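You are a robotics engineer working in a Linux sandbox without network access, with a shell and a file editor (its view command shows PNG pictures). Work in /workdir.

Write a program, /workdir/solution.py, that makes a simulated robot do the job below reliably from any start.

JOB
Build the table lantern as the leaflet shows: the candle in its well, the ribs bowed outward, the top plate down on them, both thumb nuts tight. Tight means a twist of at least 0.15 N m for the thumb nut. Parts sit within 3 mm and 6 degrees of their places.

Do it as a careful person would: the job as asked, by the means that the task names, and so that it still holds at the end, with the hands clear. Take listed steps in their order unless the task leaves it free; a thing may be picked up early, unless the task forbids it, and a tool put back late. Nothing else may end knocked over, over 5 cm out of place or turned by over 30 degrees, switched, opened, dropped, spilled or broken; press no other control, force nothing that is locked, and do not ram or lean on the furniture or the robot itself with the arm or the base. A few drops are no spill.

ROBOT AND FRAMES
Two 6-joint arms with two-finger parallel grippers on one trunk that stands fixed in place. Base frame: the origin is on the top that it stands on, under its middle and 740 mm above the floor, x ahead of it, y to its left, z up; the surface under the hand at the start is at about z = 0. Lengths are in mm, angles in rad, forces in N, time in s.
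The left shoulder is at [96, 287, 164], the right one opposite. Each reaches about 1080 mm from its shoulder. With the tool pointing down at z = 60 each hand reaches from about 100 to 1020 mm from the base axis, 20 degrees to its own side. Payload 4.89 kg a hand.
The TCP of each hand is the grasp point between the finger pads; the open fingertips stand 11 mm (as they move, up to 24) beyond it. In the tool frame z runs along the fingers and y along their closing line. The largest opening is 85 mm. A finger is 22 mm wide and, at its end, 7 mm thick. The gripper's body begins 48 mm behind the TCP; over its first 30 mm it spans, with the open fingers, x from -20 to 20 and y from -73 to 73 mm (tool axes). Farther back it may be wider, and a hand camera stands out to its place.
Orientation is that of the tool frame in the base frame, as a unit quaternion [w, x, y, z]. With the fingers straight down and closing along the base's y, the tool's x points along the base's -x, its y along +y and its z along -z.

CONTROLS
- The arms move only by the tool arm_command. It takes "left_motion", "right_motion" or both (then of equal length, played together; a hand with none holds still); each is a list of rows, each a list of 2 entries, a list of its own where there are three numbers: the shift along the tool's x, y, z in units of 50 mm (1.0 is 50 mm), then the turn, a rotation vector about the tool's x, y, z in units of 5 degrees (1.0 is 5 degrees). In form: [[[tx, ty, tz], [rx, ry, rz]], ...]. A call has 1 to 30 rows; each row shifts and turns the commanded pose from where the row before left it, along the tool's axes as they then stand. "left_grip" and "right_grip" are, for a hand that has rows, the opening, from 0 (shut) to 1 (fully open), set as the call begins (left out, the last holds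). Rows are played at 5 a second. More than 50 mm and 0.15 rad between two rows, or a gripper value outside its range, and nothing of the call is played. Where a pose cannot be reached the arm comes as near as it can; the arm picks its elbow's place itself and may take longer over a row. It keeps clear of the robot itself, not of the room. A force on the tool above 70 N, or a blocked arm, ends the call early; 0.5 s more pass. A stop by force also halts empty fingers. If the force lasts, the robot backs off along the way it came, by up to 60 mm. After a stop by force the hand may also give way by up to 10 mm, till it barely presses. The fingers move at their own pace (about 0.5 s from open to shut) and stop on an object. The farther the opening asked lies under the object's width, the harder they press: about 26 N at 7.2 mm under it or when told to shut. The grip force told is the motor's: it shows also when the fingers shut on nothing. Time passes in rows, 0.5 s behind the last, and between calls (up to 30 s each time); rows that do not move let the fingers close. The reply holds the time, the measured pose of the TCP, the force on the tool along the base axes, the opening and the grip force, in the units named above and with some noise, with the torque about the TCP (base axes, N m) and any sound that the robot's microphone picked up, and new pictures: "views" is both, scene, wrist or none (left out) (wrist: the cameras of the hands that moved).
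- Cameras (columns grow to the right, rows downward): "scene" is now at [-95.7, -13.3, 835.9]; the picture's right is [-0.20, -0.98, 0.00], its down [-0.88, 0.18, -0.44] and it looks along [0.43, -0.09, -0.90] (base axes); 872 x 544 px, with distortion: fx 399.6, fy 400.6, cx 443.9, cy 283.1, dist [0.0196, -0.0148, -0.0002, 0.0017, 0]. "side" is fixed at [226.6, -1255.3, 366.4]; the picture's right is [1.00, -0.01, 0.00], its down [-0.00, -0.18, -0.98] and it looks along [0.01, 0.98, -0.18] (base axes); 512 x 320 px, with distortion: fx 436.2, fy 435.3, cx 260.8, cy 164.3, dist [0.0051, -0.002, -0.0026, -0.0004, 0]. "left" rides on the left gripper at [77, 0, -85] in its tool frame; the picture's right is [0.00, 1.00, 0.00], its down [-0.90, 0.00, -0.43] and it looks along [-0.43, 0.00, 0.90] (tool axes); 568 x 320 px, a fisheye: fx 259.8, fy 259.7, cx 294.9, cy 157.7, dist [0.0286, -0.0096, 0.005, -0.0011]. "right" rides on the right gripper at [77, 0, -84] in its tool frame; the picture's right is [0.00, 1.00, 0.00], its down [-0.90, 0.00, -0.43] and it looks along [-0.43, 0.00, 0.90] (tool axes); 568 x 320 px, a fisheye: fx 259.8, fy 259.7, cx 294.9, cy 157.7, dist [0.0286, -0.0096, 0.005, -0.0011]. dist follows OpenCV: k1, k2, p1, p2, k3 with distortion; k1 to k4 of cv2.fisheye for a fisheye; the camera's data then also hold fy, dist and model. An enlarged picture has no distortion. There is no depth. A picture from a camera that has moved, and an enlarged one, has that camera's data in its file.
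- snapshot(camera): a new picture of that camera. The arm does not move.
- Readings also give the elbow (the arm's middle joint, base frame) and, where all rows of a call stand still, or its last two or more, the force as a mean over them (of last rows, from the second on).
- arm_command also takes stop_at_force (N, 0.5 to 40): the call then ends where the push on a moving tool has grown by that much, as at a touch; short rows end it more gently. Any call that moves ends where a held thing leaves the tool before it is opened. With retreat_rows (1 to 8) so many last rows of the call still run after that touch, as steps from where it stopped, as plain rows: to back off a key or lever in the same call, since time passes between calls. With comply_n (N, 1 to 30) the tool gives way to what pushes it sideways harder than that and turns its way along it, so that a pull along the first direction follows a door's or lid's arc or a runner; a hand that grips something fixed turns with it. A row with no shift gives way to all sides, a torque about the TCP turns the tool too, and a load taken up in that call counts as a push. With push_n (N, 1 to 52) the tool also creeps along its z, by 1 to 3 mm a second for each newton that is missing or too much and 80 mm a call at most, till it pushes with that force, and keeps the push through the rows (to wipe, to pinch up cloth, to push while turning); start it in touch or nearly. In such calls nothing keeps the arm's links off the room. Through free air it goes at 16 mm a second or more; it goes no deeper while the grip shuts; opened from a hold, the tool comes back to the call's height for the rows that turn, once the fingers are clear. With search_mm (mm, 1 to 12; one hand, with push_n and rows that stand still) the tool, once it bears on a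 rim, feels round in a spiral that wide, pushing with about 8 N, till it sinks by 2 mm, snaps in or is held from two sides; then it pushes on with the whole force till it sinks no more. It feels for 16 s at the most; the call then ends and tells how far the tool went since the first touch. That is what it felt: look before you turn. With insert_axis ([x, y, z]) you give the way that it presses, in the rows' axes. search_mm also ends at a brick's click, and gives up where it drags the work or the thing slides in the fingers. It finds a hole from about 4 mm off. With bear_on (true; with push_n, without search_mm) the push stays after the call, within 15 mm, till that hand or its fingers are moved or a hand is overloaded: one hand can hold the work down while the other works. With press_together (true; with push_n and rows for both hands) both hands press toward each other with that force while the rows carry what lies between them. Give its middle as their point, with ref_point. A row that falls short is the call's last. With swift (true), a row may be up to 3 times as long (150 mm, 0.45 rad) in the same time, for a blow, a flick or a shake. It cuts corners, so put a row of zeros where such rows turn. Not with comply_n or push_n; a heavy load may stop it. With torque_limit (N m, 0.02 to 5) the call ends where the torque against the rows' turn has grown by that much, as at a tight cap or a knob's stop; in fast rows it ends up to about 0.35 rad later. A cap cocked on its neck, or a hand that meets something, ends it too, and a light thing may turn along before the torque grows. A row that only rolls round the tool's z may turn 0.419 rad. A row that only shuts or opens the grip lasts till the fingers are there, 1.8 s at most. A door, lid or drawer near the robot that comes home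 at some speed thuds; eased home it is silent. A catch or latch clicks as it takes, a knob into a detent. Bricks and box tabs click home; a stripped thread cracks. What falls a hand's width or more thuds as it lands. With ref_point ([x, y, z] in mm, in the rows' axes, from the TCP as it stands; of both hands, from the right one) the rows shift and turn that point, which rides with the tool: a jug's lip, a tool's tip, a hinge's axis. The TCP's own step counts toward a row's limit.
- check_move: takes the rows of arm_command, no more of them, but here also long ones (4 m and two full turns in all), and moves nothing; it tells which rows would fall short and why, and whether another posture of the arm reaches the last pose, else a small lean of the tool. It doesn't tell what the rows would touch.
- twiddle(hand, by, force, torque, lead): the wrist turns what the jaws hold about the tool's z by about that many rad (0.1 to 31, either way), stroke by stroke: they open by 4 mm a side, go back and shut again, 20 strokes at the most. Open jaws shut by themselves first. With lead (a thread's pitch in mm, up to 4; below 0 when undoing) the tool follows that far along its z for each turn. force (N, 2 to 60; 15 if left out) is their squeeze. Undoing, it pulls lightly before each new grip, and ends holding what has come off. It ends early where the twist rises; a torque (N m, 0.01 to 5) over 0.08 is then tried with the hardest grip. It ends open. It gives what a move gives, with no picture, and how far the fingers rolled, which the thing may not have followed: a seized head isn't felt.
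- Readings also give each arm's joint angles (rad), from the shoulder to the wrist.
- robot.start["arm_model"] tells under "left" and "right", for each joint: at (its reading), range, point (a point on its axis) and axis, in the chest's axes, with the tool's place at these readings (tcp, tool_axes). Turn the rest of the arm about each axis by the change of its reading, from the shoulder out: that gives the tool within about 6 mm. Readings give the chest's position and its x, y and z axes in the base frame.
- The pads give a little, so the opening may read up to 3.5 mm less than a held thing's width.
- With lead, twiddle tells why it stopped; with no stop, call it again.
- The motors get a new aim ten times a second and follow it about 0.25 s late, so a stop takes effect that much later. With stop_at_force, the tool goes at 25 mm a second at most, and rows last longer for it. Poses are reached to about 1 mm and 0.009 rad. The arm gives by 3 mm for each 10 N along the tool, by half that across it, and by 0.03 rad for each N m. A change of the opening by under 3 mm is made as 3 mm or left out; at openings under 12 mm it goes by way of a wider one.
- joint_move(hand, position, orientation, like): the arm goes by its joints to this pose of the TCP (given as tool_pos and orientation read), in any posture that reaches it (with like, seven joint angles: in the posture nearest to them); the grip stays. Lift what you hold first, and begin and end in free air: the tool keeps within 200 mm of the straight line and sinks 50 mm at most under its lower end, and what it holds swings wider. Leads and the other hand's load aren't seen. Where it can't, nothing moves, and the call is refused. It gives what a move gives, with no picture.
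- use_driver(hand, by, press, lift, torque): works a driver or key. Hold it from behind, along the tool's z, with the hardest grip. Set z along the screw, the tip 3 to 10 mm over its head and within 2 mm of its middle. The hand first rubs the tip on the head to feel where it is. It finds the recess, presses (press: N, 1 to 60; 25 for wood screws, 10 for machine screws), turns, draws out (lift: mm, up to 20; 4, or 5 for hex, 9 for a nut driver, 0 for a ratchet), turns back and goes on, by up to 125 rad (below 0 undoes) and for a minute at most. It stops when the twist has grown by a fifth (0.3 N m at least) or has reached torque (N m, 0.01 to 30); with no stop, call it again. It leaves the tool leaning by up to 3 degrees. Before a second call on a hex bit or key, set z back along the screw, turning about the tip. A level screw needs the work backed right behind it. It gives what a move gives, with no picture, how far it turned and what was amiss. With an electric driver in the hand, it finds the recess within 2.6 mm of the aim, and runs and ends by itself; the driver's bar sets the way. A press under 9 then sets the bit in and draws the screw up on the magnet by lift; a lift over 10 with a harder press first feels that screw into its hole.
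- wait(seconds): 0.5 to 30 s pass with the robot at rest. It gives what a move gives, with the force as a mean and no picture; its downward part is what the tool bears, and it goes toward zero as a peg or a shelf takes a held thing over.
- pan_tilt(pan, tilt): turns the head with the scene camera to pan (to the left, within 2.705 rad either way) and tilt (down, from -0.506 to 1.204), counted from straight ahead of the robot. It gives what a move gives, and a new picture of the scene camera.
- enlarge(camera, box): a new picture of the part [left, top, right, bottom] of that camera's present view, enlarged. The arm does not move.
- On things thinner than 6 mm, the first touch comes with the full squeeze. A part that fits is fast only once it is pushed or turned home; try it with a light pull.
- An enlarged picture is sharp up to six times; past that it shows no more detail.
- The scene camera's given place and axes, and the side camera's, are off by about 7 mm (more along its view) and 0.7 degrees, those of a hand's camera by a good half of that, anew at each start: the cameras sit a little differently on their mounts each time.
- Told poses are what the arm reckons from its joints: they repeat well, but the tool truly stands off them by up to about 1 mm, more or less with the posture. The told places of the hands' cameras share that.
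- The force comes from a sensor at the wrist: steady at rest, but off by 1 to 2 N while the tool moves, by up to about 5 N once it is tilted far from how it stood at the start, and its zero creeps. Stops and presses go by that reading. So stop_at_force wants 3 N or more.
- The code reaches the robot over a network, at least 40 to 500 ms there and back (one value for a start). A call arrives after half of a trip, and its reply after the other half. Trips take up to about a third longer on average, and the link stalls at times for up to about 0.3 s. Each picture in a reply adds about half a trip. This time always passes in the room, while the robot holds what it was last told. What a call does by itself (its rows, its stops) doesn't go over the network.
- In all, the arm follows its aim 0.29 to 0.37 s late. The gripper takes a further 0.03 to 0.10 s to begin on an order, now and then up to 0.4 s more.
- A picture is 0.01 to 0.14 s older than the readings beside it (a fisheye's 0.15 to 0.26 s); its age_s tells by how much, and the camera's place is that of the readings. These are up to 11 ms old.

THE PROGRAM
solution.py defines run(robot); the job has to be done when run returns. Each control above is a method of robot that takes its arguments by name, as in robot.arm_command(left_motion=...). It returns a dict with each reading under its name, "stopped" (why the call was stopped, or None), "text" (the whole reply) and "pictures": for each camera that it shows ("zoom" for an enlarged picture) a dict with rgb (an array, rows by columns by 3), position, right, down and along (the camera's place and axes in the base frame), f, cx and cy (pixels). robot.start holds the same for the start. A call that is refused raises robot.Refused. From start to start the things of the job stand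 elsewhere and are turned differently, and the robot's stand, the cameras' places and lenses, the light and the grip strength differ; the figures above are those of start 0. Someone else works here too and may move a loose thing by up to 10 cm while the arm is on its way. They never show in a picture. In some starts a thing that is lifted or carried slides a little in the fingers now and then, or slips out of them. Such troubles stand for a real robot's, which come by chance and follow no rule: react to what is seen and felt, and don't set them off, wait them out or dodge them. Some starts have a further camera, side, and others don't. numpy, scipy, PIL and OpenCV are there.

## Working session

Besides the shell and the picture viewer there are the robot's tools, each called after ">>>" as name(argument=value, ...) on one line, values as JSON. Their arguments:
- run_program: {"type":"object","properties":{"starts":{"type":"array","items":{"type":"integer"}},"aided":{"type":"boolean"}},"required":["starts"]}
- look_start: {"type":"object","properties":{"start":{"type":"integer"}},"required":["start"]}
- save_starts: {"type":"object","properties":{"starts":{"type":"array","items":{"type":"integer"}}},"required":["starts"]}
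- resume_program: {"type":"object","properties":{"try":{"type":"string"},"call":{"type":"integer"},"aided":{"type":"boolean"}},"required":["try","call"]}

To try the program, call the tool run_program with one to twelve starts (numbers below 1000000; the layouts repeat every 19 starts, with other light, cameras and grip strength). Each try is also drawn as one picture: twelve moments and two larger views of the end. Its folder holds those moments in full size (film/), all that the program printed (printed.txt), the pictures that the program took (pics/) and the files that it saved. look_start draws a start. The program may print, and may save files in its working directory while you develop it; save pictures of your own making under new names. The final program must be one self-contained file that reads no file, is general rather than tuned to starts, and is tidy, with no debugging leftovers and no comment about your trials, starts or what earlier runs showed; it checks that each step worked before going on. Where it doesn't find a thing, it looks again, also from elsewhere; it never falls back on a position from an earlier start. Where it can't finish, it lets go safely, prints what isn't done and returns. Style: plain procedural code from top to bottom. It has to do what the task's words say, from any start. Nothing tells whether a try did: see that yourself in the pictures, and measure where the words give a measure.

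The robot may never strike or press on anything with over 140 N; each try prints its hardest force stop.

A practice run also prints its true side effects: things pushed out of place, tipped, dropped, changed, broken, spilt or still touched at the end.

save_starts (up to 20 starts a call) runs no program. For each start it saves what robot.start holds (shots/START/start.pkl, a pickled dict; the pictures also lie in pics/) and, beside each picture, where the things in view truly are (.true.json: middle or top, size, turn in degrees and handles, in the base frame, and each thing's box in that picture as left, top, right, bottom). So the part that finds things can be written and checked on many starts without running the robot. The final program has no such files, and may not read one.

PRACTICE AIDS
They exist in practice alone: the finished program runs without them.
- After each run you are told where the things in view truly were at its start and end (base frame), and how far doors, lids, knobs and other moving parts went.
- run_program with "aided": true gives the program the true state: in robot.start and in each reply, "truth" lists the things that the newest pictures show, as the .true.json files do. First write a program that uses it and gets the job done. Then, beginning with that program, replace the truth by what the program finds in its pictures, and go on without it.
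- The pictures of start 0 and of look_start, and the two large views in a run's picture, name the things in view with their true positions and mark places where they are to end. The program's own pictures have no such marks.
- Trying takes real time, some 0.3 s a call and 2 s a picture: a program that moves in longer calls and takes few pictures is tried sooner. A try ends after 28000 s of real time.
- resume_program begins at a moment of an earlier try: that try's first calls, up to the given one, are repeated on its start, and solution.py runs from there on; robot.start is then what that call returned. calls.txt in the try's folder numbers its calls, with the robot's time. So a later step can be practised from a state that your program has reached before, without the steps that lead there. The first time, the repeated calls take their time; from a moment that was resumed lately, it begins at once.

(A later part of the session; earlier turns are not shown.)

```bash
cd /workdir; cat src/p2_parts.py src/p3_see.py
```

```text
# ---------------------------------------------------------------- the parts, each in its own frame

ROD_RADIUS, ROD_TOP, SLOT_RADIUS, BASE_TOP, WELL_FLOOR = 53.0, 156.0, 48.0, 18.0, 6.0
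RIB_HEIGHT, TENON = 120.0, 11.5


def polygon(radius, corners, z=0.0):
    angles = np.arange(corners) * 2 * np.pi / corners
    return np.c_[radius * np.cos(angles), radius * np.sin(angles), np.full(corners, z)]


def rib_line(across, heights):
    """Points of a rib's middle plane: across runs from -1 (hollow edge) to 1 (bowed edge); its foot is at z = 0."""
    bow = np.sin(np.pi * heights / RIB_HEIGHT)
    return np.c_[16 * bow + across * (14 - 3.5 * bow), 0 * heights, heights]


def slab(radius, z, size, step=14, hole=0):
    """A hexagonal plate as balls of this size."""
    rings = [polygon(r, 6, z) for r in np.arange(radius - size * 0.8, hole, -step)]
    return np.vstack([beads(a, b, size, step)[1:] for ring in rings for a, b in zip(ring, np.roll(ring, 1, 0))])


def with_radius(points, radius):
    return np.c_[points, np.full(len(points), radius)]


def edge(a, b, face, behind, colour, step):
    """Rows of: a point on the edge, its direction, the normal of the face on its left, that of the face
    which has to be turned away for the edge to show, and the mix of colours in which the left side is brighter."""
    count = int(np.ceil(np.linalg.norm(b - a) / step))
    return [np.r_[a + (b - a) * (k + 0.5) / count, unit(b - a), face, behind, colour] for k in range(count)]


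def outline(corners, face, colour, step):
    """The edges of a flat face, from its corners (anticlockwise; clockwise for a hole)."""
    return [row for a, b in zip(corners, np.roll(corners, -1, 0)) for row in edge(a, b, face, np.zeros(3), colour, step)]


def silhouette(rings, colour, step):
    """The edges that may bound a solid, from its cross-sections (anticlockwise, bottom to top)."""
    rings = np.array([0 * rings[0] + rings[0].mean(0), *rings, 0 * rings[-1] + rings[-1].mean(0)])
    quads = np.stack([rings[:-1], np.roll(rings[:-1], -1, 1), np.roll(rings[1:], -1, 1), rings[1:]])
    faces = unit(np.cross(quads[2] - quads[0], quads[3] - quads[1]))
    beside = [np.roll(faces, 1, 0), np.roll(faces, -1, 1), np.roll(faces, -1, 0), np.roll(faces, 1, 1)]
    return [row for side, k, j in np.ndindex(quads.shape[:3]) if faces[k, j] @ beside[side][k, j] < 0.9999
            for row in edge(quads[side, k, j], quads[(side + 1) % 4, k, j], faces[k, j], beside[side][k, j], colour, step)]


def rectangle(length, width, z):
    return np.array([[-1, -1, 0], [1, -1, 0], [1, 1, 0], [-1, 1, 0]]) * [length / 2, width / 2, 0] + [0, 0, z]


def slot(index):
    """The pose, in the base's frame, of the rib that stands in this slot."""
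    return turn(z=np.pi / 6 + index * np.pi / 3) @ shift(SLOT_RADIUS, 0, BASE_TOP)


def plate_edges(radius, z, hole, slot_length, slot_width):
    rows = outline(polygon(radius, 6, z), UP, WOOD, 4) + outline(polygon(hole, 6, z)[::-1], UP, WOOD, 5)
    for index in range(6):
        rows += outline(apply(slot(index), rectangle(slot_length, slot_width, z - BASE_TOP))[::-1], UP, WOOD, 4)
    return rows


def rib_edges():
    heights = np.linspace(0, RIB_HEIGHT, 25)
    hollow, bowed, half = rib_line(-1, heights), rib_line(1, heights), np.array([0, 3, 0])
    rows = silhouette(np.stack([hollow - half, bowed - half, bowed + half, hollow + half], 1), DARK, 3)
    rows += 4 * [row for row in rows if abs(row[4]) > 0.9 and abs(row[2] - RIB_HEIGHT / 2) > 59]   # its ends count more
    for side in (-1, 1):
        corners = np.vstack([bowed, hollow[::-1]]) + side * half
        rows += outline(corners[::-side], [0, side, 0], TEAL, 5)
        for centre in rib_line(0, RIB_HEIGHT * np.linspace(0.26, 0.74, 5)):
            rows += outline(polygon(2.5, 8)[::side, [0, 2, 1]] + centre + side * half, [0, side, 0], TEAL, 5)
        bevel = np.array([[-5.5, 3, 122.5], [-3.75, 1.55, 125.5], [3.75, 1.55, 125.5], [5.5, 3, 122.5]]) * [side, side, 1]
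        for a, b, step in zip(bevel, bevel[1:], (0.35, 1.5, 0.35)):
            rows += edge(a, b, [0, 0.9 * side, 0.44], np.zeros(3), -DARK, step)
    return rows


UP = np.array([0, 0, 1.0])
WOOD, TEAL, BRASS, FLAME, DARK, ANY = np.array([[0.7, 0.3, -0.6], [-1, 0.5, 0.5], [0.3, 0, -0.9], [0.5, 0, -0.8],
                                                [-0.5, -0.4, -0.4], [0, 0, 0]])
EDGES = {
    'base': np.array(plate_edges(82, BASE_TOP, 23.2, 16.4, 6.3)),
    'top': np.array(plate_edges(76, 6, 26.06, 11.9, 6.8)
                    + [row for x in (-ROD_RADIUS, ROD_RADIUS) for row in outline(polygon(2.85, 12, 6)[::-1] + [x, 0, 0], UP, WOOD, 3)]),
    'rods': np.array([row for x in (-ROD_RADIUS, ROD_RADIUS)
                      for row in silhouette([polygon(2.5, 12, z) + [x, 0, 0] for z in (30, ROD_TOP - 3)], ANY, 5)]),
    'rib': np.array(rib_edges()),
    'candle': np.array(silhouette([polygon(radius, 48, z) for radius, z in ((19, 0), (19, 47.8), (17.8, 49.3))], ANY, 3)
                       + outline(polygon(15, 36, 49.3)[::-1], UP, ANY, 3)
                       + silhouette([polygon(radius, 24, z) for radius, z in ((1.6, 45.8), (4.65, 53.3), (3.4, 60.6), (0.75, 68.5))], FLAME, 1.5)),
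    'nut': np.array(silhouette([polygon(13, 12, 6), polygon(13, 12, 15)], BRASS, 1.5)
                    + outline(polygon(2.8, 24, 15)[::-1], UP, -DARK, 1)),
}
BALLS = {
    'base': np.vstack([slab(82, 9, 9)] + [beads([x, 0, 20], [x, 0, ROD_TOP - 2], 2.5, 4) for x in (-ROD_RADIUS, ROD_RADIUS)]),
    'top': np.vstack([slab(76, 3, 3)] + [beads([0, -33, z], [0, 33, z], 3, 6) for z in (12, 24, 36, 45)]),
    'rib': np.vstack([with_radius(rib_line(across, np.linspace(2, RIB_HEIGHT - 2, 22)), 3) for across in (-0.78, 0, 0.78)]
                     + [beads([-5, 0, 3 - TENON], [5, 0, 3 - TENON], 3, 5), beads([-3, 0, RIB_HEIGHT + 2], [3, 0, RIB_HEIGHT + 2], 3, 5)]),
    'candle': np.vstack([with_radius(polygon(13, 10, z), 6) for z in (6, 18, 31, 43)] + [beads([0, 0, 53], [0, 0, 64], 3.5, 5)]),
    'nut': np.vstack([with_radius(polygon(8, 10, 10), 5), [[0, 0, 6, 6]]]),
    'rack': np.vstack([beads([-16, y, -9], [32, y, -9], 9, 13) for y in (-24, -12, 0, 12, 24)]),
}
SCREENS = dict(BALLS, top=np.vstack([BALLS['top'], slab(76, 3, 4.5, 7, 26)]))


# ---------------------------------------------------------------- pictures

def camera_pose(picture):
    pose = shift(*picture['position'])
    pose[:3, :3] = Rotation.from_matrix(np.c_[picture['right'], picture['down'], picture['along']]).as_matrix()
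    return pose


def present_view(hand):
    """The hand camera as it stands now, without a picture."""
    tool = tool_pose(hand)
    bodies = [arm_balls(side, joints_for(side, arms[side]['aim']), arms[side]['width']) for side in HANDS]
    bodies = np.vstack(bodies + [room['fixed']['mast']])
    bodies = bodies[np.linalg.norm(bodies[:, :3] - (tool @ arms[hand]['mount'])[:3, 3], axis=1) > bodies[:, 3] + 150]
    return dict(arms[hand]['lens'], hand=hand, tool=tool, width=arms[hand]['width'], bodies=bodies)


def as_view(picture, hand):
    """A hand camera's picture. Its axes tell the tool's orientation more finely than the readings do."""
    view = dict(present_view(hand), model=None, fy=picture['f'])
    view.update(picture)
    view['tool'][:3, :3] = camera_pose(picture)[:3, :3] @ arms[hand]['told mount'][:3, :3].T
    return view


def snapshot(robot, hand):
    return as_view(robot.snapshot(camera=hand)['pictures'][hand], hand)


def close_up(robot, hand, points):
    """An enlarged picture of these points, or None if they are out of sight."""
    view = present_view(hand)
    pixels = project(view, points)
    pixels = pixels[in_picture(view, pixels)]
    if len(pixels) < len(points) / 4:
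        return None
    middle = (pixels.min(0) + pixels.max(0)) / 2
    half = max(np.ptp(pixels, axis=0).max() / 2 + 14, 40)
    box = np.clip([middle - half, middle + half], 0, view['rgb'].shape[1::-1]).astype(int)
    return as_view(robot.enlarge(camera=hand, box=box.ravel().tolist())['pictures']['zoom'], hand)


def eye_of(view):
    return view['tool'] @ arms[view['hand']]['mount']


def project(view, points, eye=None):
    """Pixel positions of points; far outside the picture for those behind the camera."""
    local = apply(inverse(eye_of(view) if eye is None else eye), points)
    flat = local[..., :2] / np.maximum(local[..., 2:], 1e-3)
    if view.get('model') == 'fisheye':
        radius = np.linalg.norm(flat, axis=-1, keepdims=True) + 1e-9
        angle = np.arctan(radius)
        flat = flat / radius * angle * np.polyval([*view['dist'][::-1], 1], angle**2)
        flat[angle[..., 0] > 1.03] = 1e3
    return flat * [view['f'], view.get('fy', view['f'])] + [view['cx'], view['cy']]


def in_picture(view, pixels, margin=2):
    return ((pixels > margin) & (pixels < np.array(view['rgb'].shape[1::-1]) - 1 - margin)).all(-1)


def hidden(view, points, balls, margin, own_boxes=14):
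    """Which points lie behind the balls, or behind the first so many of the hand's own boxes."""
    eye = eye_of(view)[:3, 3]
    length = np.linalg.norm(points - eye, axis=1)
    along = unit(points - eye) @ (balls[:, :3] - eye).T
    miss = ((balls[:, :3] - eye)**2).sum(1) - along**2
    covered = ((miss < (balls[:, 3] + margin)**2) & (along > 0) & (along < length[:, None] - balls[:, 3])).any(1)
    local = inverse(view['tool'])
    origin = apply(local, eye)
    way = apply(local, points) - origin + 1e-9
    boxes = hand_boxes(view['width'])[:own_boxes] + [[-margin] * 3, [margin] * 3]
    crossings = (boxes[:, :, None] - origin) / way
    enter, leave = crossings.min(1).max(2), crossings.max(1).min(2)
    return covered | ((enter < leave) & (enter < 1) & (leave > 0)).any(0)


def sample(image, pixels):
    pixels = np.clip(pixels, -10, 3000).astype(np.float32)
    return cv2.remap(image, pixels[..., 0], pixels[..., 1], cv2.INTER_LINEAR, borderMode=cv2.BORDER_REPLICATE)


def table_colour(view):
    """The colour that the bare table has in this picture: of the large surfaces it is the least warm."""
    grid = ground((40, 560, -560, 560), 10, 0).reshape(-1, 3)
    pixels = project(view, grid)
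    colours = sample(view['rgb'], pixels[None])[0].astype(np.float32)
    colours = colours[in_picture(view, pixels) & (colours.min(1) > 60) & (np.ptp(colours, axis=1) < 0.3 * colours.max(1))]
    if len(colours) < 20:
        return np.full(3, 140, np.float32)
    order = np.argsort(colours[:, 0] / colours[:, 2])
    return np.median(colours[order[len(order) // 8:len(order) * 5 // 8]], axis=0)


def ramp(values, low, high):
    return np.clip((values - low) / (high - low), 0, 1)


def colour_class(view, name):
    """How well each pixel fits the colour of this name, from 0 to 1."""
    if 'tones' not in view:
        rgb = cv2.GaussianBlur(view['rgb'].astype(np.float32), (0, 0), 0.6) / table_colour(view)
        red, green, blue = rgb.transpose(2, 0, 1)
        view['tones'] = (rgb.max(2), (red - blue) / (red + blue + 0.05), (green - red) / (green + red + 0.05))
    light, warm, teal = view['tones']
    return {
        'table': lambda: cv2.erode(ramp(abs(warm), 0.07, 0.04) * ramp(light, 0.3, 0.4) * ramp(light, 1.35, 1.2)
                                   * ramp(cv2.morphologyEx(light, cv2.MORPH_GRADIENT, np.ones((3, 3))), 0.14, 0.08), np.ones((5, 5))),
        'wood': lambda: ramp(warm, 0.12, 0.2) * ramp(light, 0.6, 0.85),
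        'brass': lambda: ramp(warm, 0.3, 0.45) * ramp(light, 0.2, 0.35),
        'wax': lambda: ramp(warm, 0.05, 0.09) * ramp(warm, 0.32, 0.24) * ramp(light, 0.6, 0.9),
        'teal': lambda: ramp(teal, 0.08, 0.2),
        'rib': lambda: np.maximum(ramp(teal, 0.08, 0.2), ramp(light, 0.55, 0.38)),
    }[name]()


def ground(area, cell, z):
    """A level grid over area = (x low, x high, y low, y high); rows run along x."""
    x, y = np.meshgrid(np.arange(area[0], area[1], cell), np.arange(area[2], area[3], cell), indexing='ij')
    return np.dstack([x, y, np.full(x.shape, z)]).astype(float)


def from_above(views, name, area, cell, z):
    """Each view's colour class laid on the level z, and the weight that it deserves there."""
    fine, coarse = ground(area, cell, z), ground(np.add(area, [0, 12, 0, 12]), 12, z)
    index = ((fine[..., 1::-1] - coarse[0, 0, 1::-1]) / 12).astype(np.float32)
    leaflets = [balls[::2] + [0, 0, 0, 12] for key, balls in room['fixed'].items() if key.startswith('leaflet')]
    maps, weights = [], []
    for view in views:
        pixels = project(view, coarse)
        shown = in_picture(view, pixels)
        shown[shown] = ~hidden(view, coarse[shown], np.vstack([view['bodies'], *leaflets]), 3)
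        steep = np.maximum(unit(eye_of(view)[:3, 3] - coarse)[..., 2], 0)
        layers = sample(np.dstack([pixels, shown, steep**3]).astype(np.float32), index)
        maps.append(sample(colour_class(view, name), layers[..., :2]))
        weights.append((layers[..., 2] > 0.9) * layers[..., 3])
    return np.array(maps), np.array(weights)


def consensus(views, name, area, cell, z):
    """From -1 (all views say no) over 0 (unseen) to 1 (all views say yes)."""
    maps, weights = from_above(views, name, area, cell, z)
    return ((2 * maps - 1) * weights).sum(0) / (weights.sum(0) + 0.01)


# ---------------------------------------------------------------- measuring a part by its edges

def nudge(six):
    return shift(*six[:3]) @ turn(*six[3:])


def find_edges(view, eye, edges, pose, balls, reach):
    """Searches across the edges that should show. Returns their points (in the part's frame), the pixels where
    they were found, the direction across each, pixels per mm there, and whether the find is a clear one."""
    towards = unit(apply(inverse(pose), eye[:3, 3]) - edges[:, :3])
    edges = edges[((edges[:, 6:9] * towards).sum(1) > 0.03) & ((edges[:, 9:12] * towards).sum(1) <= 0.03)]
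    points = apply(pose, edges[:, :3])
    shown = in_picture(view, project(view, points, eye), 4) & ~hidden(view, points, balls, 0.7, own_boxes=8)
    edges, points = edges[shown], points[shown]
    if len(edges) == 0:
        return None
    pixels = project(view, points, eye)
    along = unit(project(view, points + 0.1 * edges[:, 3:6] @ pose[:3, :3].T, eye) - pixels)
    outward = along[:, ::-1] * [-1, 1]
    scale = view['f'] / np.linalg.norm(points - eye[:3, 3], axis=1)
    span = max(2.5, reach * np.median(scale))
    steps = np.arange(-span - 0.5, span + 1, 0.5)
    line = pixels[:, None] + steps[:, None] * outward[:, None]
    image = cv2.GaussianBlur(view['rgb'].astype(np.float32), (0, 0), 0.7 + 0.15 * np.median(scale))
    fall = -2 * np.gradient(np.mean([sample(image, line + k * along[:, None]) for k in (-2, 0, 2)], axis=0), axis=1)
    colour = edges[:, None, 12:]
    strength = np.where(colour.any(2), (fall * colour).sum(2), 0.6 * np.linalg.norm(fall, axis=2))
    peaks = (strength[:, 1:-1] >= strength[:, :-2]) & (strength[:, 1:-1] > strength[:, 2:])
    best = (peaks * np.sqrt(strength[:, 1:-1].clip(0)) * np.exp(-0.5 * (steps[1:-1] / span)**2)).argmax(1)
    before, at, after = (strength[np.arange(len(edges)), best + k] for k in range(3))
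    offset = steps[best + 1] + 0.25 * np.clip((after - before) / (2 * at - before - after + 1e-6), -1, 1)
    clear = peaks[np.arange(len(edges)), best] & (at > 1.5)
    return edges[:, :3], pixels + offset[:, None] * outward, outward, scale, clear


def fit_edges(views, kind, guess, slack, reach, balls=np.zeros((0, 4)), pivot=np.eye(4), mount_slack=None):
    """The pose near the guess at which the part's edges lie on those in the pictures, the share of its edges that do,
    and how far the camera's mount is off. The slacks say how far each may shift and turn, the part about the pivot."""
    slack = np.r_[slack, np.zeros(6) if mount_slack is None else mount_slack]
    free = np.flatnonzero(slack)
    change = np.zeros(12)

    def moved(change):
        return guess @ pivot @ nudge(change[:6]) @ inverse(pivot)

    def misses(change):
        pose, mount = moved(change), nudge(change[6:])
        return np.concatenate([((project(view, apply(pose, points), eye_of(view) @ mount) - pixels) * outward).sum(1) / scale
                               for view, (points, pixels, outward, scale, _) in finds])

    for window in (reach, reach, reach * 0.6, reach * 0.35, 0.9, 0.6):
        own = placed(moved(change), BALLS.get(kind, balls[:0])) - [0, 0, 0, 1.2]
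        finds = [(view, find_edges(view, eye_of(view) @ nudge(change[6:]), EDGES[kind], moved(change), np.vstack([balls, own]), window))
                 for view in views]
        finds = [(view, found) for view, found in finds if found is not None]
        if not finds:
            return guess, 0.0, np.eye(4)
        clear = np.concatenate([found[4] for _, found in finds])
        miss = misses(change)
        slopes = np.array([(misses(change + 1e-3 * slack[k] * np.eye(12)[k]) - miss) * 1e3 for k in free]).T
        step = np.zeros(len(free))
        for tolerance in window * np.array([1, 0.6, 0.4, 0.3, 0.2, 0.2]):
            weights = clear / (1 + ((miss + slopes @ step) / tolerance)**2)**2 / (0.3 + 0.2 * window)**2
            weighted = slopes.T * weights
            step = -np.linalg.solve(weighted @ slopes + np.eye(len(free)), weighted @ miss + change[free] / slack[free])
        change[free] += step * slack[free]
    scales = np.concatenate([found[3] for _, found in finds])
    share = (clear & (abs(misses(change)) < np.maximum(0.3, 0.6 / scales))).sum() / max(len(clear), 40)
    return moved(change), share, nudge(change[6:])


# ---------------------------------------------------------------- finding parts on the table

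TABLE = (-40, 800, -660, 800)


def patch(inside, size, cell=2.0):
    """The points of a square of this half size for which inside(x, y) holds."""
    points = ground((-size, size + 1, -size, size + 1), cell, 0).reshape(-1, 3)
    return points[inside(points[:, 0], points[:, 1])]


def hexagon_radius(x, y):
    return np.max([abs(x * np.cos(a) + y * np.sin(a)) for a in np.radians([30, 90, 150])], axis=0) / np.cos(np.pi / 6)


def ring(low, high, radius=np.hypot):
    return patch(lambda x, y: (radius(x, y) >= low) & (radius(x, y) <= high), high)


def rib_slice(z, low, high):
    (hollow, _, _), (bowed, _, _) = rib_line(np.array([-1, 1]), np.array([z, z]) - BASE_TOP)
    return patch(lambda x, y: (np.maximum(abs(y), 2 + np.maximum(hollow - x, x - bowed)) >= low)
                 & (np.maximum(abs(y), 2 + np.maximum(hollow - x, x - bowed)) <= high), 50, 1.0)


# Per kind: the turns to try, and terms of colour class, level, points and weight.
PATTERNS = {
    'base': (np.radians(np.arange(0, 60, 5)), [('wood', 18, ring(60, 80, hexagon_radius), 0.4), ('wood', 18, ring(0, 40), 0.2),
                                               ('wood', 18, ring(84, 96, hexagon_radius), -0.4)]),
    'top': (np.radians(np.arange(0, 60, 5)), [('wood', 6, ring(56, 74, hexagon_radius), 0.4), ('wood', 6, ring(0, 18), -0.2),
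                                              ('wood', 6, ring(78, 90, hexagon_radius), -0.4)]),
    'nut': ([0], [('brass', 12, ring(4, 11), 0.5), ('brass', 12, ring(19, 26), -0.3), ('brass', 12, ring(15, 19), -0.2)]),
    'candle': ([0], [('wax', 47, ring(8, 18), 0.4), ('wax', 47, ring(24, 40), -0.45), ('wood', 55, ring(0, 3), 0.15)]),
    'rib': (np.radians(np.arange(0, 360, 10)),
            [term for z in (78, 108, 134) for term in (('rib', z, rib_slice(z, 0, 2), 0.13), ('rib', z, rib_slice(z, 8, 16), -0.13),
                                                       ('teal', z, rib_slice(z, 0, 2), 0.05))]),
}


def best_matches(maps, terms, yaws, area, cell, count, spacing):
    """The best places and turns for a pattern, as (score, pose), at least spacing apart."""
    scores = []
    for yaw in yaws:
        score = 0
        for name, z, points, weight in terms:
            cells = np.round(apply(turn(z=yaw), points)[:, :2] / cell).astype(int)
            size = abs(cells).max()
            kernel = np.zeros((2 * size + 1, 2 * size + 1), np.float32)
            np.add.at(kernel, tuple((cells + size).T), weight / len(cells))
            score = score + cv2.filter2D(maps[name, z], -1, kernel, borderType=cv2.BORDER_CONSTANT)
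        scores.append(score)
    best, turns = np.max(scores, axis=0), np.argmax(scores, axis=0)
    grid = ground(area, cell, 0)
    matches = []
    for _ in range(count):
        where = np.unravel_index(best.argmax(), best.shape)
        matches.append((best[where], shift(*grid[where]) @ turn(z=yaws[turns[where]])))
        best[np.linalg.norm(grid - grid[where], axis=2) < spacing] = -1
    return matches


def spot(views, kind, count, area=None):
    """Where parts of this kind most likely stand: (score, pose), the best first."""
    yaws, terms = PATTERNS[kind]
    area = area or (TABLE[0], room['walls'][0], TABLE[2], room['walls'][1])
    maps = {(name, z): consensus(views, name, area, 2.5, z) for name, z, _, _ in terms}
    matches = best_matches(maps, terms, yaws, area, 2.5, count, 80 if kind in ('base', 'top') else 28)
    return [(score, shift(z=BASE_TOP * (kind == 'rib')) @ pose) for score, pose in matches]


def map_room(views):
    """Takes the walls to stand where the table is last seen, and finds the leaflets that lean in front of them."""
    room['fixed'] = {key: balls for key, balls in room['fixed'].items() if not key.startswith('leaflet')}
    maps, weights = from_above(views, 'table', TABLE, 4, 0)
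    bare = (maps * (weights > 0.05)).max(0).astype(np.float32)
    grid = ground(TABLE, 4, 0)
    for axis in (0, 1):
        lines = np.flatnonzero((bare > 0.5).sum(1 - axis) > 50)
        room['walls'][axis] = max(room['walls'][axis], np.moveaxis(grid, axis, 0)[lines.max(initial=0), 0, axis])
    terms = [('table', 0, patch(lambda x, y: (x > 0) & (x < 90) & (abs(y) < 214), 214, 4), -0.5),
             ('table', 0, patch(lambda x, y: (x < 0) & (x > -25) & (abs(y) < 214), 214, 4), 0.35),
             ('table', 0, patch(lambda x, y: (x > 0) & (x < 30) & (abs(y) > 214), 240, 4), 0.15)]
    seen = (weights.max(0) > 0.05) & (grid[..., :2] < room['walls'] - 10).all(2)
    matches = best_matches({('table', 0): (2 * bare - 1) * seen}, terms, np.radians(np.arange(-30, 31, 2)), TABLE, 4, 3, 380)
    for index, (score, pose) in enumerate(matches):
        if score > 0.55:
            sheet = [beads([18, y, 8], [160, y, 256], 14, 20) for y in np.linspace(-202, 202, 22)]
            sides = [beads([x, y, 8], [160, y, 256], 14, 20) for y in (-202, 202) for x in (80, 140, 200)]
            room['fixed'][f'leaflet {index}'] = placed(pose, np.vstack(sheet + sides))
    return matches
```

```bash
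cd /workdir; cat src/p4_look.py
```

```text
# ---------------------------------------------------------------- looking round

PARTS = {'base': 1, 'top': 1, 'rib': 6, 'candle': 1, 'nut': 2}
LIKELY = {'base': 0.65, 'top': 0.9, 'rib': 0.72, 'candle': 0.85, 'nut': 0.9}    # pattern score plus edge share of a find
SURE = {'base': 0.45, 'top': 0.45, 'rib': 0.4, 'candle': 0.4, 'nut': 0.45}      # share of edges that confirms it
LOOKOUTS = [(300, 300), (300, -300), (130, 230), (480, 330), (300, 480), (170, 0), (450, -330), (420, 0), (150, -250)]
ALL_ROUND = np.radians(np.arange(0, 360, 30))


def get_ready(robot):
    """Learns the arms and cameras from the first readings, and lifts both hands."""
    note(robot.start)
    for hand in HANDS:
        picture = robot.start['pictures'][hand]
        mount = inverse(tool_pose(hand)) @ camera_pose(picture)
        arms[hand] = arm_shape(robot.start, hand)
        arms[hand].update({'aim': tool_pose(hand), 'width': 85.0, 'load': None, 'lens': picture,
                           'mount': mount, 'told mount': mount})
    balls = np.vstack([arm_balls(hand, joints_for(hand, arms[hand]['aim'])) for hand in HANDS])
    room['walls'] = np.maximum((balls[:, :2] + balls[:, 3:]).max(0) - 10, [570, 530])
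    room['floor'] = 200.0
    room['fixed'] = {'mast': np.vstack([beads([-10, 0, 0], [-10, 0, 50], 72, 30), beads([-20, 0, 70], [-110, 0, 840], 45, 30)])}
    for hand in HANDS:
        aim = arms[hand]['aim']
        slide(robot, hand, shift(z=max(380 - aim[2, 3], 0)) @ aim, **{hand + '_grip': 1.0})


def viewpoint(point, height, yaw):
    """The tool's pose, fingers down at this height, from which its camera sees the point well clear of the fingers."""
    ahead = 0.22 * (height + 85 - point[2]) - 77
    return shift(point[0], point[1], height) @ turn(z=yaw) @ shift(-ahead) @ DOWN


def look_over(robot, point, height, yaws=ALL_ROUND, hands=HANDS):
    """Takes a hand to where it sees the point from above. Returns that hand, or None if neither can."""
    options = []
    for hand in hands:
        for yaw in yaws:
            for rise in (0, 70):
                pose = viewpoint(point, height + rise, yaw)
                spare = room_at(hand, [pose], arms[hand]['width'], load=load_balls(hand))
                if spare > 5:
                    options.append((min(spare, 30) / 10 - effort(hand, pose) - rise / 30, hand, pose))
    for _, hand, pose in sorted(options, key=lambda option: -option[0])[:5]:
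        make_room(robot, hand, [pose])
        if find_route(hand, pose, obstacles(hand)) is not None:
            travel(robot, hand, pose)
            return hand
    return None


def first_looks(robot):
    """Pictures ahead and back from where the hands stand, to find the walls and the leaflets."""
    views = [snapshot(robot, hand) for hand in HANDS]
    map_room(views)
    for hand in HANDS:
        joints = joints_for(hand, arms[hand]['aim'])[0]
        turned = [posture(hand, [*joints[:5], roll])[0][0] for roll in (2.7, -2.7, 2.0, -2.0, 1.4, -1.4)]
        for pose in turned:
            if find_route(hand, pose, obstacles(hand)) is not None:
                travel(robot, hand, pose)
                views.append(snapshot(robot, hand))
                break
    map_room(views)
    return views


def confirm(views, kind, pose):
    """Fits a standing part to the pictures that show it best. Returns its pose and the share of edges that fit."""
    points = apply(pose, BALLS[kind][::3, :3])
    merits = np.array([(in_picture(view, project(view, points)) & ~hidden(view, points, view['bodies'], 2)).mean()
                       / apart(eye_of(view), pose)[0] for view in views])
    best = [views[index] for index in np.argsort(-merits)[:4] if merits[index] > 0]
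    pose, share, _ = fit_edges(best, kind, pose, [4, 4, 0, 0, 0, 0.15 * (kind != 'candle')], 4)
    return (with_holes(best[0], pose) if kind == 'top' and best else pose), share


def recognise(views, kind, count, area=None):
    """The poses of up to so many parts of this kind that the pictures show standing, the surest first."""
    finds = []
    for score, pose in spot(views, kind, 2 * count + 1, area):
        pose, share = confirm(views, kind, pose)
        if score + share > LIKELY[kind]:
            finds.append((score + share, pose))
    return [pose for _, pose in sorted(finds, key=lambda find: -find[0])[:count]]


def search(robot, kind, count, views):
    """Poses of so many parts of this kind, from these pictures and as many more, from elsewhere, as it takes."""
    for lookout in [*LOOKOUTS, None]:
        poses = recognise(views, kind, count)
        if len(poses) == count:
            return poses
        hand = lookout and look_over(robot, (*lookout, 0), 330)
        if hand:
            views.append(snapshot(robot, hand))
    raise Trouble(f'cannot find every {kind}')


def points_of(kind, pose):
    return apply(pose, EDGES[kind][:, :3])


def level(pose, z=0.0):
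    return shift(pose[0, 3], pose[1, 3], z) @ turn(z=yaw_of(pose))


def nearest_turn(pose, kind, like):
    """The same placing of a symmetrical part, with its frame turned as near as can be to that of another pose."""
    step = 2 * np.pi / {'rib': 1, 'top': 2, 'base': 2, 'nut': 12, 'candle': 360}[kind]
    return pose @ turn(z=step * np.round(yaw_of(inverse(pose) @ like) / step))


def calibrate(robot, hand, views):
    """Finds how the camera truly sits on the hand, and the base's pose, from looks at it from several sides."""
    base = things['base']['pose']
    first = 1 if joints_for(hand, arms[hand]['aim'])[0, 5] < 0 else -1
    spots = [shift(base[0, 3] + x, base[1, 3] + y, z) @ DOWN
             for z in (260, 310, 360) for x, y in ((0, 0), (60, 0), (0, -60), (0, 60), (100, -80), (100, 80))]
    close = []
    for roll, aside in ((-2.4, 0), (-0.8, 0), (0.8, 0), (2.4, 0), (2.4, 90)):
        poses = [posture(hand, [*joints[:5], first * roll])[0][0] @ shift(y=way * aside)
                 for joints in joints_for(hand, spots) for way in (-1, 1)]
        pose = next((pose for pose in poses if room_at(hand, [pose], 85) > 5), None)
        if pose is not None:
            go(robot, hand, pose)
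            close.append(close_up(robot, hand, points_of('base', base)))
            views.append(snapshot(robot, hand))
    close = [view for view in close if view is not None]
    if len(close) < 3:
        raise Trouble(f'the {hand} hand cannot look at the base')
    mount = arms[hand]['mount']
    for reach in (10, 2):
        base, share, error = fit_edges(close, 'base', base, [20, 20, 0.3, 0.002, 0.002, 0.2], reach,
                                       mount_slack=[4, 4, 4, 0.01, 0.01, 0.01])
        base = level(base)
        arms[hand]['mount'] = arms[hand]['mount'] @ error
    if share < 0.75:
        arms[hand]['mount'] = mount
        raise Trouble(f'the base does not show clearly to the {hand} hand')
    things['base']['pose'] = with_rods(close, base)


def with_rods(views, base):
    """The base's pose, turned so that its x axis runs through the rods."""
    poses = [base @ turn(z=k * np.pi / 3) for k in range(3)]
    return max(poses, key=lambda pose: fit_edges(views, 'rods', pose, [0.1, 0.1, 0, 0.001, 0.001, 0], 0.6)[1])


def with_holes(view, top):
    """The top plate's pose, turned so that its x axis runs through the holes for the rods."""
    def wood(pose):
        points = apply(pose, [polygon(1, 6, 6) + [x, 0, 0] for x in (-ROD_RADIUS, ROD_RADIUS)])
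        return sample(colour_class(view, 'wood'), project(view, points)).mean(1).max()
    return min((top @ turn(z=k * np.pi / 3) for k in range(3)), key=wood)


def survey(robot):
    """Finds the room's bounds and every part, and calibrates both hand cameras."""
    views = first_looks(robot)
    things['base'] = dict(kind='base', pose=search(robot, 'base', 1, views)[0])
    for hand in HANDS[::-1]:
        calibrate(robot, hand, views)
    map_room(views)
    for kind in ('top', 'rib', 'candle', 'nut'):
        for index, pose in enumerate(search(robot, kind, PARTS[kind], views)):
            things[f'{kind} {index + 1}' if PARTS[kind] > 1 else kind] = dict(kind=kind, pose=pose)
            if kind == 'rib':
                room['fixed'][f'rack {index + 1}'] = placed(pose, BALLS['rack'])
    room['floor'] = 0.0


# ---------------------------------------------------------------- looking closely

def screens(*names):
    """The parts, other than these, that may be in the way of a look."""
    return np.vstack([placed(thing['pose'], SCREENS[thing['kind']]) for name, thing in things.items() if name not in names])


def measure(robot, hand, name, slack, reach, guess=None):
    """Fits a part to a close-up of where it should be. Returns its pose and whether it is surely there."""
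    kind = things[name]['kind']
    guess = things[name]['pose'] if guess is None else guess
    view = close_up(robot, hand, points_of(kind, guess))
    if view is None:
        return guess, False
    guesses = [guess @ turn(z=k * np.pi / 18) for k in range(3 if kind == 'nut' else 1)]
    pose, share, _ = max((fit_edges([view], kind, pose, slack, reach, screens(name)) for pose in guesses), key=lambda fit: fit[1])
    if kind == 'top' and share > SURE[kind] and arms[hand]['load'] != name:
        pose = with_holes(view, pose)
    return pose, share > SURE[kind]


def examine(robot, hand, name):
    """Brings the pose of a standing part up to date, looking round for it if it is not where it was.
    Returns how far it was off, as a distance and an angle."""
    kind, before = things[name]['kind'], things[name]['pose']
    slack = [5, 5, 0.5, 0.003, 0.003, 0 if kind == 'candle' else 0.1]
    pose, sure = measure(robot, hand, name, slack, 4)
    if not sure:
        x, y = before[:2, 3]
        matches = recognise([snapshot(robot, hand)], kind, PARTS[kind], (x - 220, x + 220, y - 220, y + 220))
        others = [thing['pose'] for key, thing in things.items() if key != name and thing['kind'] == kind]
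        matches = [pose for pose in matches if all(apart(pose, other)[0] > 20 for other in others)]
        if matches:
            pose, sure = measure(robot, hand, name, slack, 4, matches[0])
    if not sure:
        raise Trouble(f'the {name} is not where it was')
    things[name]['pose'] = nearest_turn(pose, kind, before)
    return apart(things[name]['pose'], before)


def check_load(robot, hand):
    """Makes sure that the hand still holds its part, and measures how the part sits in the fingers,
    in which it may have slid. Returns the tool's pose as the picture tells it."""
    arm = arms[hand]
    name = arm['load']
    kind = things[name]['kind']
    if abs(readings[hand + '_width'] - GRIP_WIDTH[kind]) > 4:
        raise Trouble(f'the {name} is not in the fingers')
    guess = tool_pose(hand) @ arm['hold']
    view = close_up(robot, hand, np.vstack([points_of(kind, guess), points_of(kind, above(guess, -15))]))
    guess = view['tool'] @ arm['hold']
    pivot = inverse(arm['hold']) @ shift(z=8)

    def fit(pose, slack, reach):
        return fit_edges([view], kind, pose, slack, reach, screens(name), pivot)[:2]

    pose, share = fit(guess, [0.4, 0.4, 0.6, 0.01, 0.006, 0.01], 1.5)
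    if share < 0.85:
        loose = [2, 0.5, 2, 0.01, 0.03, 0.01]
        slid = max((fit(above(guess, -drop), loose, 2) for drop in np.arange(-6, 40, 3)), key=lambda found: found[1])
        slid = fit(slid[0], loose, 2)
        if slid[1] > share + 0.05:
            pose, share = slid
    if share < SURE[kind]:
        raise Trouble(f'cannot see how the {name} sits in the fingers')
    arm['hold'] = inverse(view['tool']) @ pose
    things[name]['pose'] = pose
    return view['tool']
```

```bash
cd /workdir; cat src/p5_do.py; cat dev/debug.py dev/build.sh dev/x2.py dev/mkstate.py dev/lg.sh dev/off.py dev/fits.py
```

```text
# ---------------------------------------------------------------- taking and putting

GRIP_WIDTH = {'rib': 6, 'top': 6, 'candle': 38, 'nut': 25}
OPEN_WIDTH = {'rib': 17, 'top': 30, 'candle': 54, 'nut': 41}
ENTRY = {'rib': TENON, 'top': ROD_TOP - BASE_TOP - RIB_HEIGHT, 'candle': BASE_TOP - WELL_FLOOR, 'nut': 0}   # how deep it goes in
LOOK_FROM = {'rib': 75, 'top': 130, 'candle': 110, 'nut': 150}   # how far above its grasp the hand looks at it


def grasps(kind):
    """Ways to take a standing part: the tool's pose in the part's frame."""
    if kind == 'rib':
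        return [shift(out, 0, RIB_HEIGHT - depth) @ DOWN for out, depth in ((20, 15), (20, 10), (14, 2), (8, -7))]
    if kind == 'top':
        return [shift(z=36) @ turn(z=yaw) @ DOWN for yaw in (-np.pi / 2, np.pi / 2)]
    return [shift(z=40 if kind == 'candle' else 27) @ turn(z=yaw + np.pi / 12) @ DOWN for yaw in ALL_ROUND]


def choose(names, seats):
    """The best part among these, hand, grasp and seat (in the base's frame)."""
    options = []
    for hand in HANDS:
        kind = things[names[0]]['kind']
        width = OPEN_WIDTH[kind]
        for grasp in grasps(kind):
            takes = [(room_at(hand, [above(things[name]['pose'] @ grasp, rise) for rise in (0, 30, LOOK_FROM[kind])], width, [name]), name)
                     for name in names]
            if max(takes)[0] < 0:
                continue
            puts = [(room_at(hand, [above(things['base']['pose'] @ seat @ grasp, rise) for rise in (0, 30, 80)], width), index)
                    for index, seat in enumerate(seats)]
            for (take, name), (put, index) in ((a, b) for a in takes for b in puts if min(a[0], b[0]) > 1):
                merit = min(take, 15) / 3 + min(put, 6) - grasp[2, 3] / 2 - effort(hand, above(things[name]['pose'] @ grasp, 100)) / 2
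                options.append((merit, name, hand, grasp, index))
    if not options:
        raise Trouble(f'neither hand can bring the {names[0]} to its place')
    return max(options, key=lambda option: option[0])[1:]


def take(robot, hand, name, grasp):
    """Takes a part from just above it, and lifts it."""
    kind = things[name]['kind']
    goal = level(things[name]['pose'], things[name]['pose'][2, 3]) @ grasp
    if room_at(hand, [goal], OPEN_WIDTH[kind], [name]) < 0:
        raise Trouble(f'no room to take the {name}')
    slide(robot, hand, above(goal, 50))
    align(robot, hand, above(goal, 50))
    if slide(robot, hand, above(arms[hand]['aim'], -50), 8, stop_at_force=10):
        raise Trouble(f'the fingers met something on the way to the {name}')
    set_fingers(robot, hand, 0)
    arms[hand]['load'] = name
    arms[hand]['hold'] = inverse(tool_pose(hand)) @ things[name]['pose']
    arms[hand]['hold'][1, 3] = 0
    check_load(robot, hand)
    slide(robot, hand, above(arms[hand]['aim'], 15), 4)
    slide(robot, hand, above(arms[hand]['aim'], 45), 15)


def align(robot, hand, goal, tool=None, point=(0, 0, 0), tolerance=0.55):
    """Nudges the hand until a point of the tool's frame stands over where it is to be at the goal pose."""
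    for _ in range(5):
        pose = tool_pose(hand)
        if tool is not None:
            pose[:3, :3] = tool[:3, :3]
        error = apply(goal, point) - apply(pose, point)
        if abs(error[:2]).max() < tolerance and abs(error[2]) < 1.5:
            break
        slide(robot, hand, shift(*error * 0.8) @ arms[hand]['aim'], 10)


def line_up(robot, hand, seat):
    """Brings the part to just above where it enters its seat (in the base's frame)."""
    arm = arms[hand]
    kind = things[arm['load']]['kind']

    def goal(height):
        return above(things['base']['pose'] @ seat, ENTRY[kind] + height) @ inverse(arm['hold'])

    for height in (8, 2):
        check_load(robot, hand)
        examine(robot, hand, 'base')
        slide(robot, hand, goal(height), 10)
    tool = check_load(robot, hand)
    align(robot, hand, goal(2), tool, arm['hold'][:3, 3])


def put(robot, hand, seat):
    """Lowers the part into its seat until it is felt and seen to be home, and lets go."""
    arm = arms[hand]
    name = arm['load']
    kind = things[name]['kind']
    goal = above(things['base']['pose'] @ seat, ENTRY[kind]) @ inverse(arm['hold'])
    go(robot, hand, above(goal, 45) @ shift(y=9), [goal])
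    for offset in ((0, 0), (0, 0), (1.8, 0), (-1.8, 0), (0, 1.5), (0, -1.5), (3.5, 0), (-3.5, 0)):
        line_up(robot, hand, seat @ shift(*offset))
        touched = slide(robot, hand, above(arm['aim'], -ENTRY[kind] - 10), 1.5, stop_at_force=6)
        check_load(robot, hand)
        if touched and things[name]['pose'][2, 3] < seat[2, 3] + 2.5:
            break
        slide(robot, hand, above(arm['aim'], seat[2, 3] + ENTRY[kind] + 20 - things[name]['pose'][2, 3]), 5)
    else:
        raise Trouble(f'the {name} does not go home')
    set_fingers(robot, hand, OPEN_WIDTH[kind])
    arm['load'] = None
    slide(robot, hand, above(arm['aim'], 40), 10)
    slide(robot, hand, above(arm['aim'], LOOK_FROM[kind] - 40))
    examine(robot, hand, 'base')
    pose, sure = measure(robot, hand, name, [2, 2, 3, 0.03, 0.03, 0.03], 2, things['base']['pose'] @ seat)
    things[name]['pose'] = pose


def install(robot, names, seats):
    for attempt in range(4):
        name, hand, grasp, index = choose(names, seats)
        kind, pose = things[name]['kind'], things[name]['pose']
        set_fingers(robot, hand, OPEN_WIDTH[kind])
        go(robot, hand, above(pose @ grasp, LOOK_FROM[kind]), [pose @ grasp])
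        distance, angle = examine(robot, hand, name)
        if distance < 8 and angle < 0.3:
            break
    take(robot, hand, name, grasp)
    put(robot, hand, seats[index])
    return name, index


def run(robot):
    get_ready(robot)
    survey(robot)
    install(robot, ['candle'], [shift(z=WELL_FLOOR) @ turn(z=yaw) for yaw in ALL_ROUND / 2] + [shift(z=WELL_FLOOR) @ turn(z=yaw + np.pi) for yaw in ALL_ROUND / 2])
    ribs = [name for name in things if things[name]['kind'] == 'rib']
    for half in ([0, 1, 2], [3, 4, 5]):
        while half:
            name, index = install(robot, ribs, [slot(k) for k in half])
            ribs.remove(name)
            half.pop(index)
    install(robot, ['top'], [shift(z=BASE_TOP + RIB_HEIGHT) @ turn(z=yaw) for yaw in (0, np.pi)])


# ================= development logging (not part of the program)
import pickle, copy, time as _time, traceback as _tb
np.set_printoptions(suppress=True, precision=2, linewidth=200)
_states = {}
_log = open('log.txt', 'w', buffering=1)
_fits, _spots, _depth, _calls, _scores, _quiet, _truth = [], [], [0], [0], [], [0], {}
def _p(*a): print('%4d %4.0f' % (_calls[0], readings.get('clock', 0)) + ' ' * _depth[0], *a, file=_log)
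def _ps(T): return '(%.1f %.1f %.1f|%.1f t%.1f)' % (*T[:3, 3], np.degrees(yaw_of(T)), np.degrees(np.arccos(np.clip(abs(T[2, 2]), 0, 1))))
def _short(a):
    if isinstance(a, np.ndarray): return _ps(a) if a.shape == (4, 4) else str(a) if a.size < 7 else '..'
    if isinstance(a, (list, tuple)): return '[' + ' '.join(map(_short, a)) + ']' if len(a) < 7 else '[%d]' % len(a)
    if isinstance(a, (float, np.floating)): return '%.2f' % a
    if isinstance(a, (str, int, bool, np.bool_)) or a is None: return str(a)
    return ''
def _trace(name):
    f = globals().get(name)
    if f is None: return
    def g(*a, **k):
        if name in DUMP_STATE: _states[_calls[0]] = copy.deepcopy((arms, things, room, readings))
        _p(name, *map(_short, a)); _depth[0] += 1
        try:
            r = f(*a, **k)
            if r is not None: _p('->', _short(r))
            return r
        except Trouble as e:
            if not hasattr(e, 'seen'): e.seen = 1; _p('TROUBLE', e)
            raise
        finally: _depth[0] -= 1
    globals()[name] = g
for _n in TRACE: _trace(_n)
_fit = fit_edges
def fit_edges(views, kind, guess, slack, reach, *a, **k):
    r = _fit(views, kind, guess, slack, reach, *a, **k)
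    if _quiet[0] == 2: _tmp.append(dict(views=views, kind=kind, guess=guess, slack=slack, reach=reach, a=a, k=k, r=r, mount={h: arms[h]['mount'] for h in HANDS}))
    if _quiet[0]: return r
    d = inverse(guess) @ r[0]
    _p('fit#%d' % len(_fits), kind, '%.2f' % r[1], _ps(r[0]), d[:3, 3], np.degrees(rotvec(d)))
    _fits.append(dict(views=views, kind=kind, guess=guess, slack=slack, reach=reach, a=a, k=k, r=r, mount={h: arms[h]['mount'] for h in HANDS}))
    return r
_spot = spot
def spot(views, kind, count, *a, **k):
    r = _spot(views, kind, count, *a, **k)
    _p('spot#%d' % len(_spots), kind, len(views))
    _scores[:] = [s for s, p in r]
    _spots.append(dict(views=list(views), kind=kind, count=count, a=a, room=copy.deepcopy(room), mount={h: arms[h]['mount'] for h in HANDS}))
    return r[:count]
_confirm = confirm
def confirm(views, kind, pose):
    _quiet[0] = 1; r = _confirm(views, kind, pose); _quiet[0] = 0
    sc = _scores.pop(0) if _scores else 0
    if sc + r[1] > LIKELY[kind] - 0.2: _p('  cand %.2f+%.2f=%.2f' % (sc, r[1], sc + r[1]), _ps(r[0]), '' if sc + r[1] > LIKELY[kind] else 'no')
    return r
_check = check_load
def check_load(robot, hand):
    _quiet[0] = 2; h0 = arms[hand]['hold']; _tmp.clear()
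    try: return _check(robot, hand)
    finally:
        _quiet[0] = 0
        if _tmp:
            f = max(_tmp, key=lambda f: f['r'][1]); d = inverse(h0) @ arms[hand]['hold']
            _p(' load#%d' % len(_fits), f['kind'], '%.2f (first %.2f)' % (f['r'][1], _tmp[0]['r'][1]), _ps(things[arms[hand]['load']]['pose']), d[:3, 3], np.degrees(rotvec(d)), 'SLID' if abs(d[2, 3]) > 2 else ''); _fits.append(f)
_tmp = []
_map = map_room
def map_room(views):
    r = _map(views)
    _p('room', room['walls'], *['%.2f(%d %d|%d)' % (s, *p[:2, 3], np.degrees(yaw_of(p))) for s, p in r or []])
    return r
_play = play
def play(robot, hand, poses, **k):
    r = _play(robot, hand, poses, **k)
    if r or any('grip' not in x for x in k): _p('play', hand, k, _ps(tool_pose(hand)), 'short', (tool_pose(hand) - poses[-1])[:3, 3], 'F', readings[hand + '_ft_force'], 'w', readings[hand + '_width'], (r or '')[:150])
    return r
class _Robot:
    def __init__(s, robot): s.robot = robot; s.start = robot.start; s.Refused = robot.Refused
    def __getattr__(s, n):
        def f(**k):
            try: r = getattr(s.robot, n)(**k)
            finally: _calls[0] += 1
            if n in ('twiddle',) or 'search_mm' in k or 'torque_limit' in k:
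                _p(n, {a: b for a, b in k.items() if 'motion' not in a}, '|'.join(l for l in r['text'].split('\n') if not l.startswith(('left_', 'right_', 'chest', 'head', 'clock')))[:400])
            return r
        return f
_run = run
_calls[0] = globals().get('FIRST_CALL', 0)
def run(robot):
    t = _time.time()
    try: _run(_Robot(robot))
    except Exception: print('\n'.join(l[:150] for l in _tb.format_exc().split('\n') if '^^' not in l and '~~' not in l and ', in g' not in l and 'f(*a' not in l)[-500:], file=_log); print(_tb.format_exc().split('\n')[-2])
    _p('end; real', round(_time.time() - t), 'cpu', round(_time.process_time()))
    for v in [v for f in _fits + _spots for v in f['views']]: v.pop('tones', None)
    pickle.dump(dict(fits=_fits, spots=_spots, arms=arms, room=room, things=things, calls=_calls[0], states=_states), open('log.pkl', 'wb'))
#!/bin/bash
# usage: build.sh [extra.py ...]   (development build with logging)
cd /workdir
{ cat src/p*.py; echo; echo "TRACE = 'calibrate choose take put look_over search screw tighten recover find_again hand_over put_down restore seat_it'.split(); DUMP_STATE = ('choose',)"; for f in "$@"; do cat $f; done; cat dev/debug.py; } > solution.py
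python3 -m py_compile solution.py

def say(hand, tag, robot=None):
    extra = ''
    if robot:
        t = robot.snapshot(camera=hand)['truth']
        extra = [(x['name'][:5], x['yaw'], x['centre'][2]) for x in t if x['name'] == 'top plate' or (x['name'] == 'thumb nut' and x['centre'][2] > 100)]
    _p(tag, _ps(tool_pose(hand)), 'F', readings[hand + '_ft_force'], 'T', readings[hand + '_wrist_torque'], 'w', readings[hand + '_width'], readings[hand + '_gripper_force'], extra, (readings.get('stopped') or '')[:60])
def regrip(robot, hand, name):
    arm = arms[hand]
    now = readings[hand + '_joint angles'][-1]
    pose, sure = measure(robot, hand, name, [1, 1, 3, 0.01, 0.01, 0.2], 2, tool_pose(hand) @ arm['hold'])
    say(hand, 'open')
    roll(robot, hand, np.round((-2.7 - now) / (np.pi / 6)) * np.pi / 6)
    say(hand, 'back')
    goal = shift(*pose[:3, 3]) @ shift(z=27.5) @ turn(z=yaw_of(arm['aim']) + np.pi) @ DOWN
    slide(robot, hand, goal)
    align(robot, hand, goal)
    set_fingers(robot, hand, 0)
    say(hand, 'gripped', robot)
def run(robot):
    restore(robot)
    hand, name = 'right', 'nut 1'
    arm = arms[hand]; arm['load'] = None
    for stroke in range(6):
        regrip(robot, hand, name)
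        stopped = roll(robot, hand, np.radians(300), 0.25, push_n=6, torque_limit=0.1)
        say(hand, 'turned', robot)
        set_fingers(robot, hand, 38)
        if stopped:
            break
    regrip(robot, hand, name)
    for k in range(12):
        note(robot.arm_command(**{hand + '_motion': [[[0, 0, 0], [0, 0, 1.0]]] * 2 + STILL * 5}, push_n=20))
        say(hand, 'tighten', robot)
        if 'crack' in readings['text']: _p(readings['text']); break
    _p(readings['text'])
# usage: mkstate.py RUN [CALL]  -> dev/state.py with the program's state at that call (default: the end)
import sys, pickle, zlib, base64, glob, numpy as np
L = pickle.load(open(glob.glob(f'/workdir/runs/{sys.argv[1]}*')[0] + '/log.pkl', 'rb'))
print('states at', list(L['states']), 'end', L['calls'])
call = int(sys.argv[2]) if len(sys.argv) > 2 else L['calls']
st = L['states'][call][:3] if call != L['calls'] else (L['arms'], L['things'], L['room'])
for a in st[0].values(): a['lens'] = dict(a['lens'], rgb=np.zeros_like(a['lens']['rgb']))
open('/workdir/dev/state.py', 'w').write(f'''
FIRST_CALL = {call}
def restore(robot):
    import pickle, zlib, base64
    for d, v in zip((arms, things, room), pickle.loads(zlib.decompress(base64.b64decode({base64.b64encode(zlib.compress(pickle.dumps(st)))!r})))): d.update(v)
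    note(robot.wait(seconds=0.5))
''')
#!/bin/bash
# compact log of a run
f=$(ls -d /workdir/runs/$1*/ | head -1)log.txt
grep -v "  -> \|choose\|cand \|spot#\|search \| room " $f | grep -v "fit#[0-9]* base 0.[89]\|fit#[0-9]* base 1.0\|fit#[0-9]* rods\|load#[0-9]* rib 0.[89]. (first 0.[89]\|stop_at_force.: 10.*w [0-9.]* $" | cut -c1-${2:-150}
import sys, pickle, glob, cv2, numpy as np, time, types
np.set_printoptions(suppress=True, precision=2, linewidth=200)
S = types.ModuleType('S')
src = ''.join(open(f).read() for f in sorted(glob.glob('/workdir/src/p*.py')))
exec(compile(src, 'src', 'exec'), S.__dict__)
sys.path.insert(0, '/workdir/dev')
from mont import montage
def load(run):
    L = pickle.load(open(glob.glob(f'/workdir/runs/{run}*')[0] + '/log.pkl', 'rb'))
    for k in ('arms', 'room', 'things'):
        getattr(S, k).clear(); getattr(S, k).update(L[k])
    return L
def use(e):
    for h in S.HANDS: S.arms[h]['mount'] = e['mount'][h]
    if 'room' in e:
        S.room.clear(); S.room.update({k: (dict(v) if isinstance(v, dict) else np.copy(v)) for k, v in e['room'].items()})
def ps(T): return '(%.1f %.1f %.1f|%.1f t%.1f)' % (*T[:3, 3], np.degrees(S.yaw_of(T)), np.degrees(np.arccos(np.clip(abs(T[2, 2]), 0, 1))))
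def show(m): return ' '.join('%.2f(%d %d|%d)' % (s, *p[:2, 3], np.degrees(S.yaw_of(p))) for s, p in m)
def draw(view, kind, pose, balls=np.zeros((0, 4)), size=568):
    im = np.ascontiguousarray(view['rgb'][..., ::-1]); k = size / im.shape[1]
    im = cv2.resize(im, None, fx=k, fy=k, interpolation=cv2.INTER_CUBIC)
    f = S.find_edges(view, S.eye_of(view), S.EDGES[kind], pose, balls, 0.6)
    if f is not None:
        px = S.project(view, S.apply(pose, f[0])); ok = f[4] & (abs(((px - f[1]) * f[2]).sum(1) / f[3]) < 0.3)
        for p, o in zip(px, ok): cv2.circle(im, tuple(np.round(((p + 0.5) * k - 0.5) * 16).astype(int)), 20, (0, 255, 0) if o else (0, 0, 255), -1, cv2.LINE_AA, 4)
    return im
import sys; sys.path.insert(0,'/workdir/dev')
from off import *
L=load(sys.argv[1]); ims=[]
for i in sys.argv[2:]:
    f=L['fits'][int(i)]; use(f)
    im=draw(f['views'][0],f['kind'],f['r'][0],*(f['a'][:1]),size=500)
    cv2.putText(im,'%s %s %.2f'%(i,f['kind'],f['r'][1]),(5,20),0,0.6,(255,255,0),2); ims.append(im)
montage(ims,min(len(ims),4 if len(ims)>6 else 3),'/workdir/tmp/a.png',500)
```

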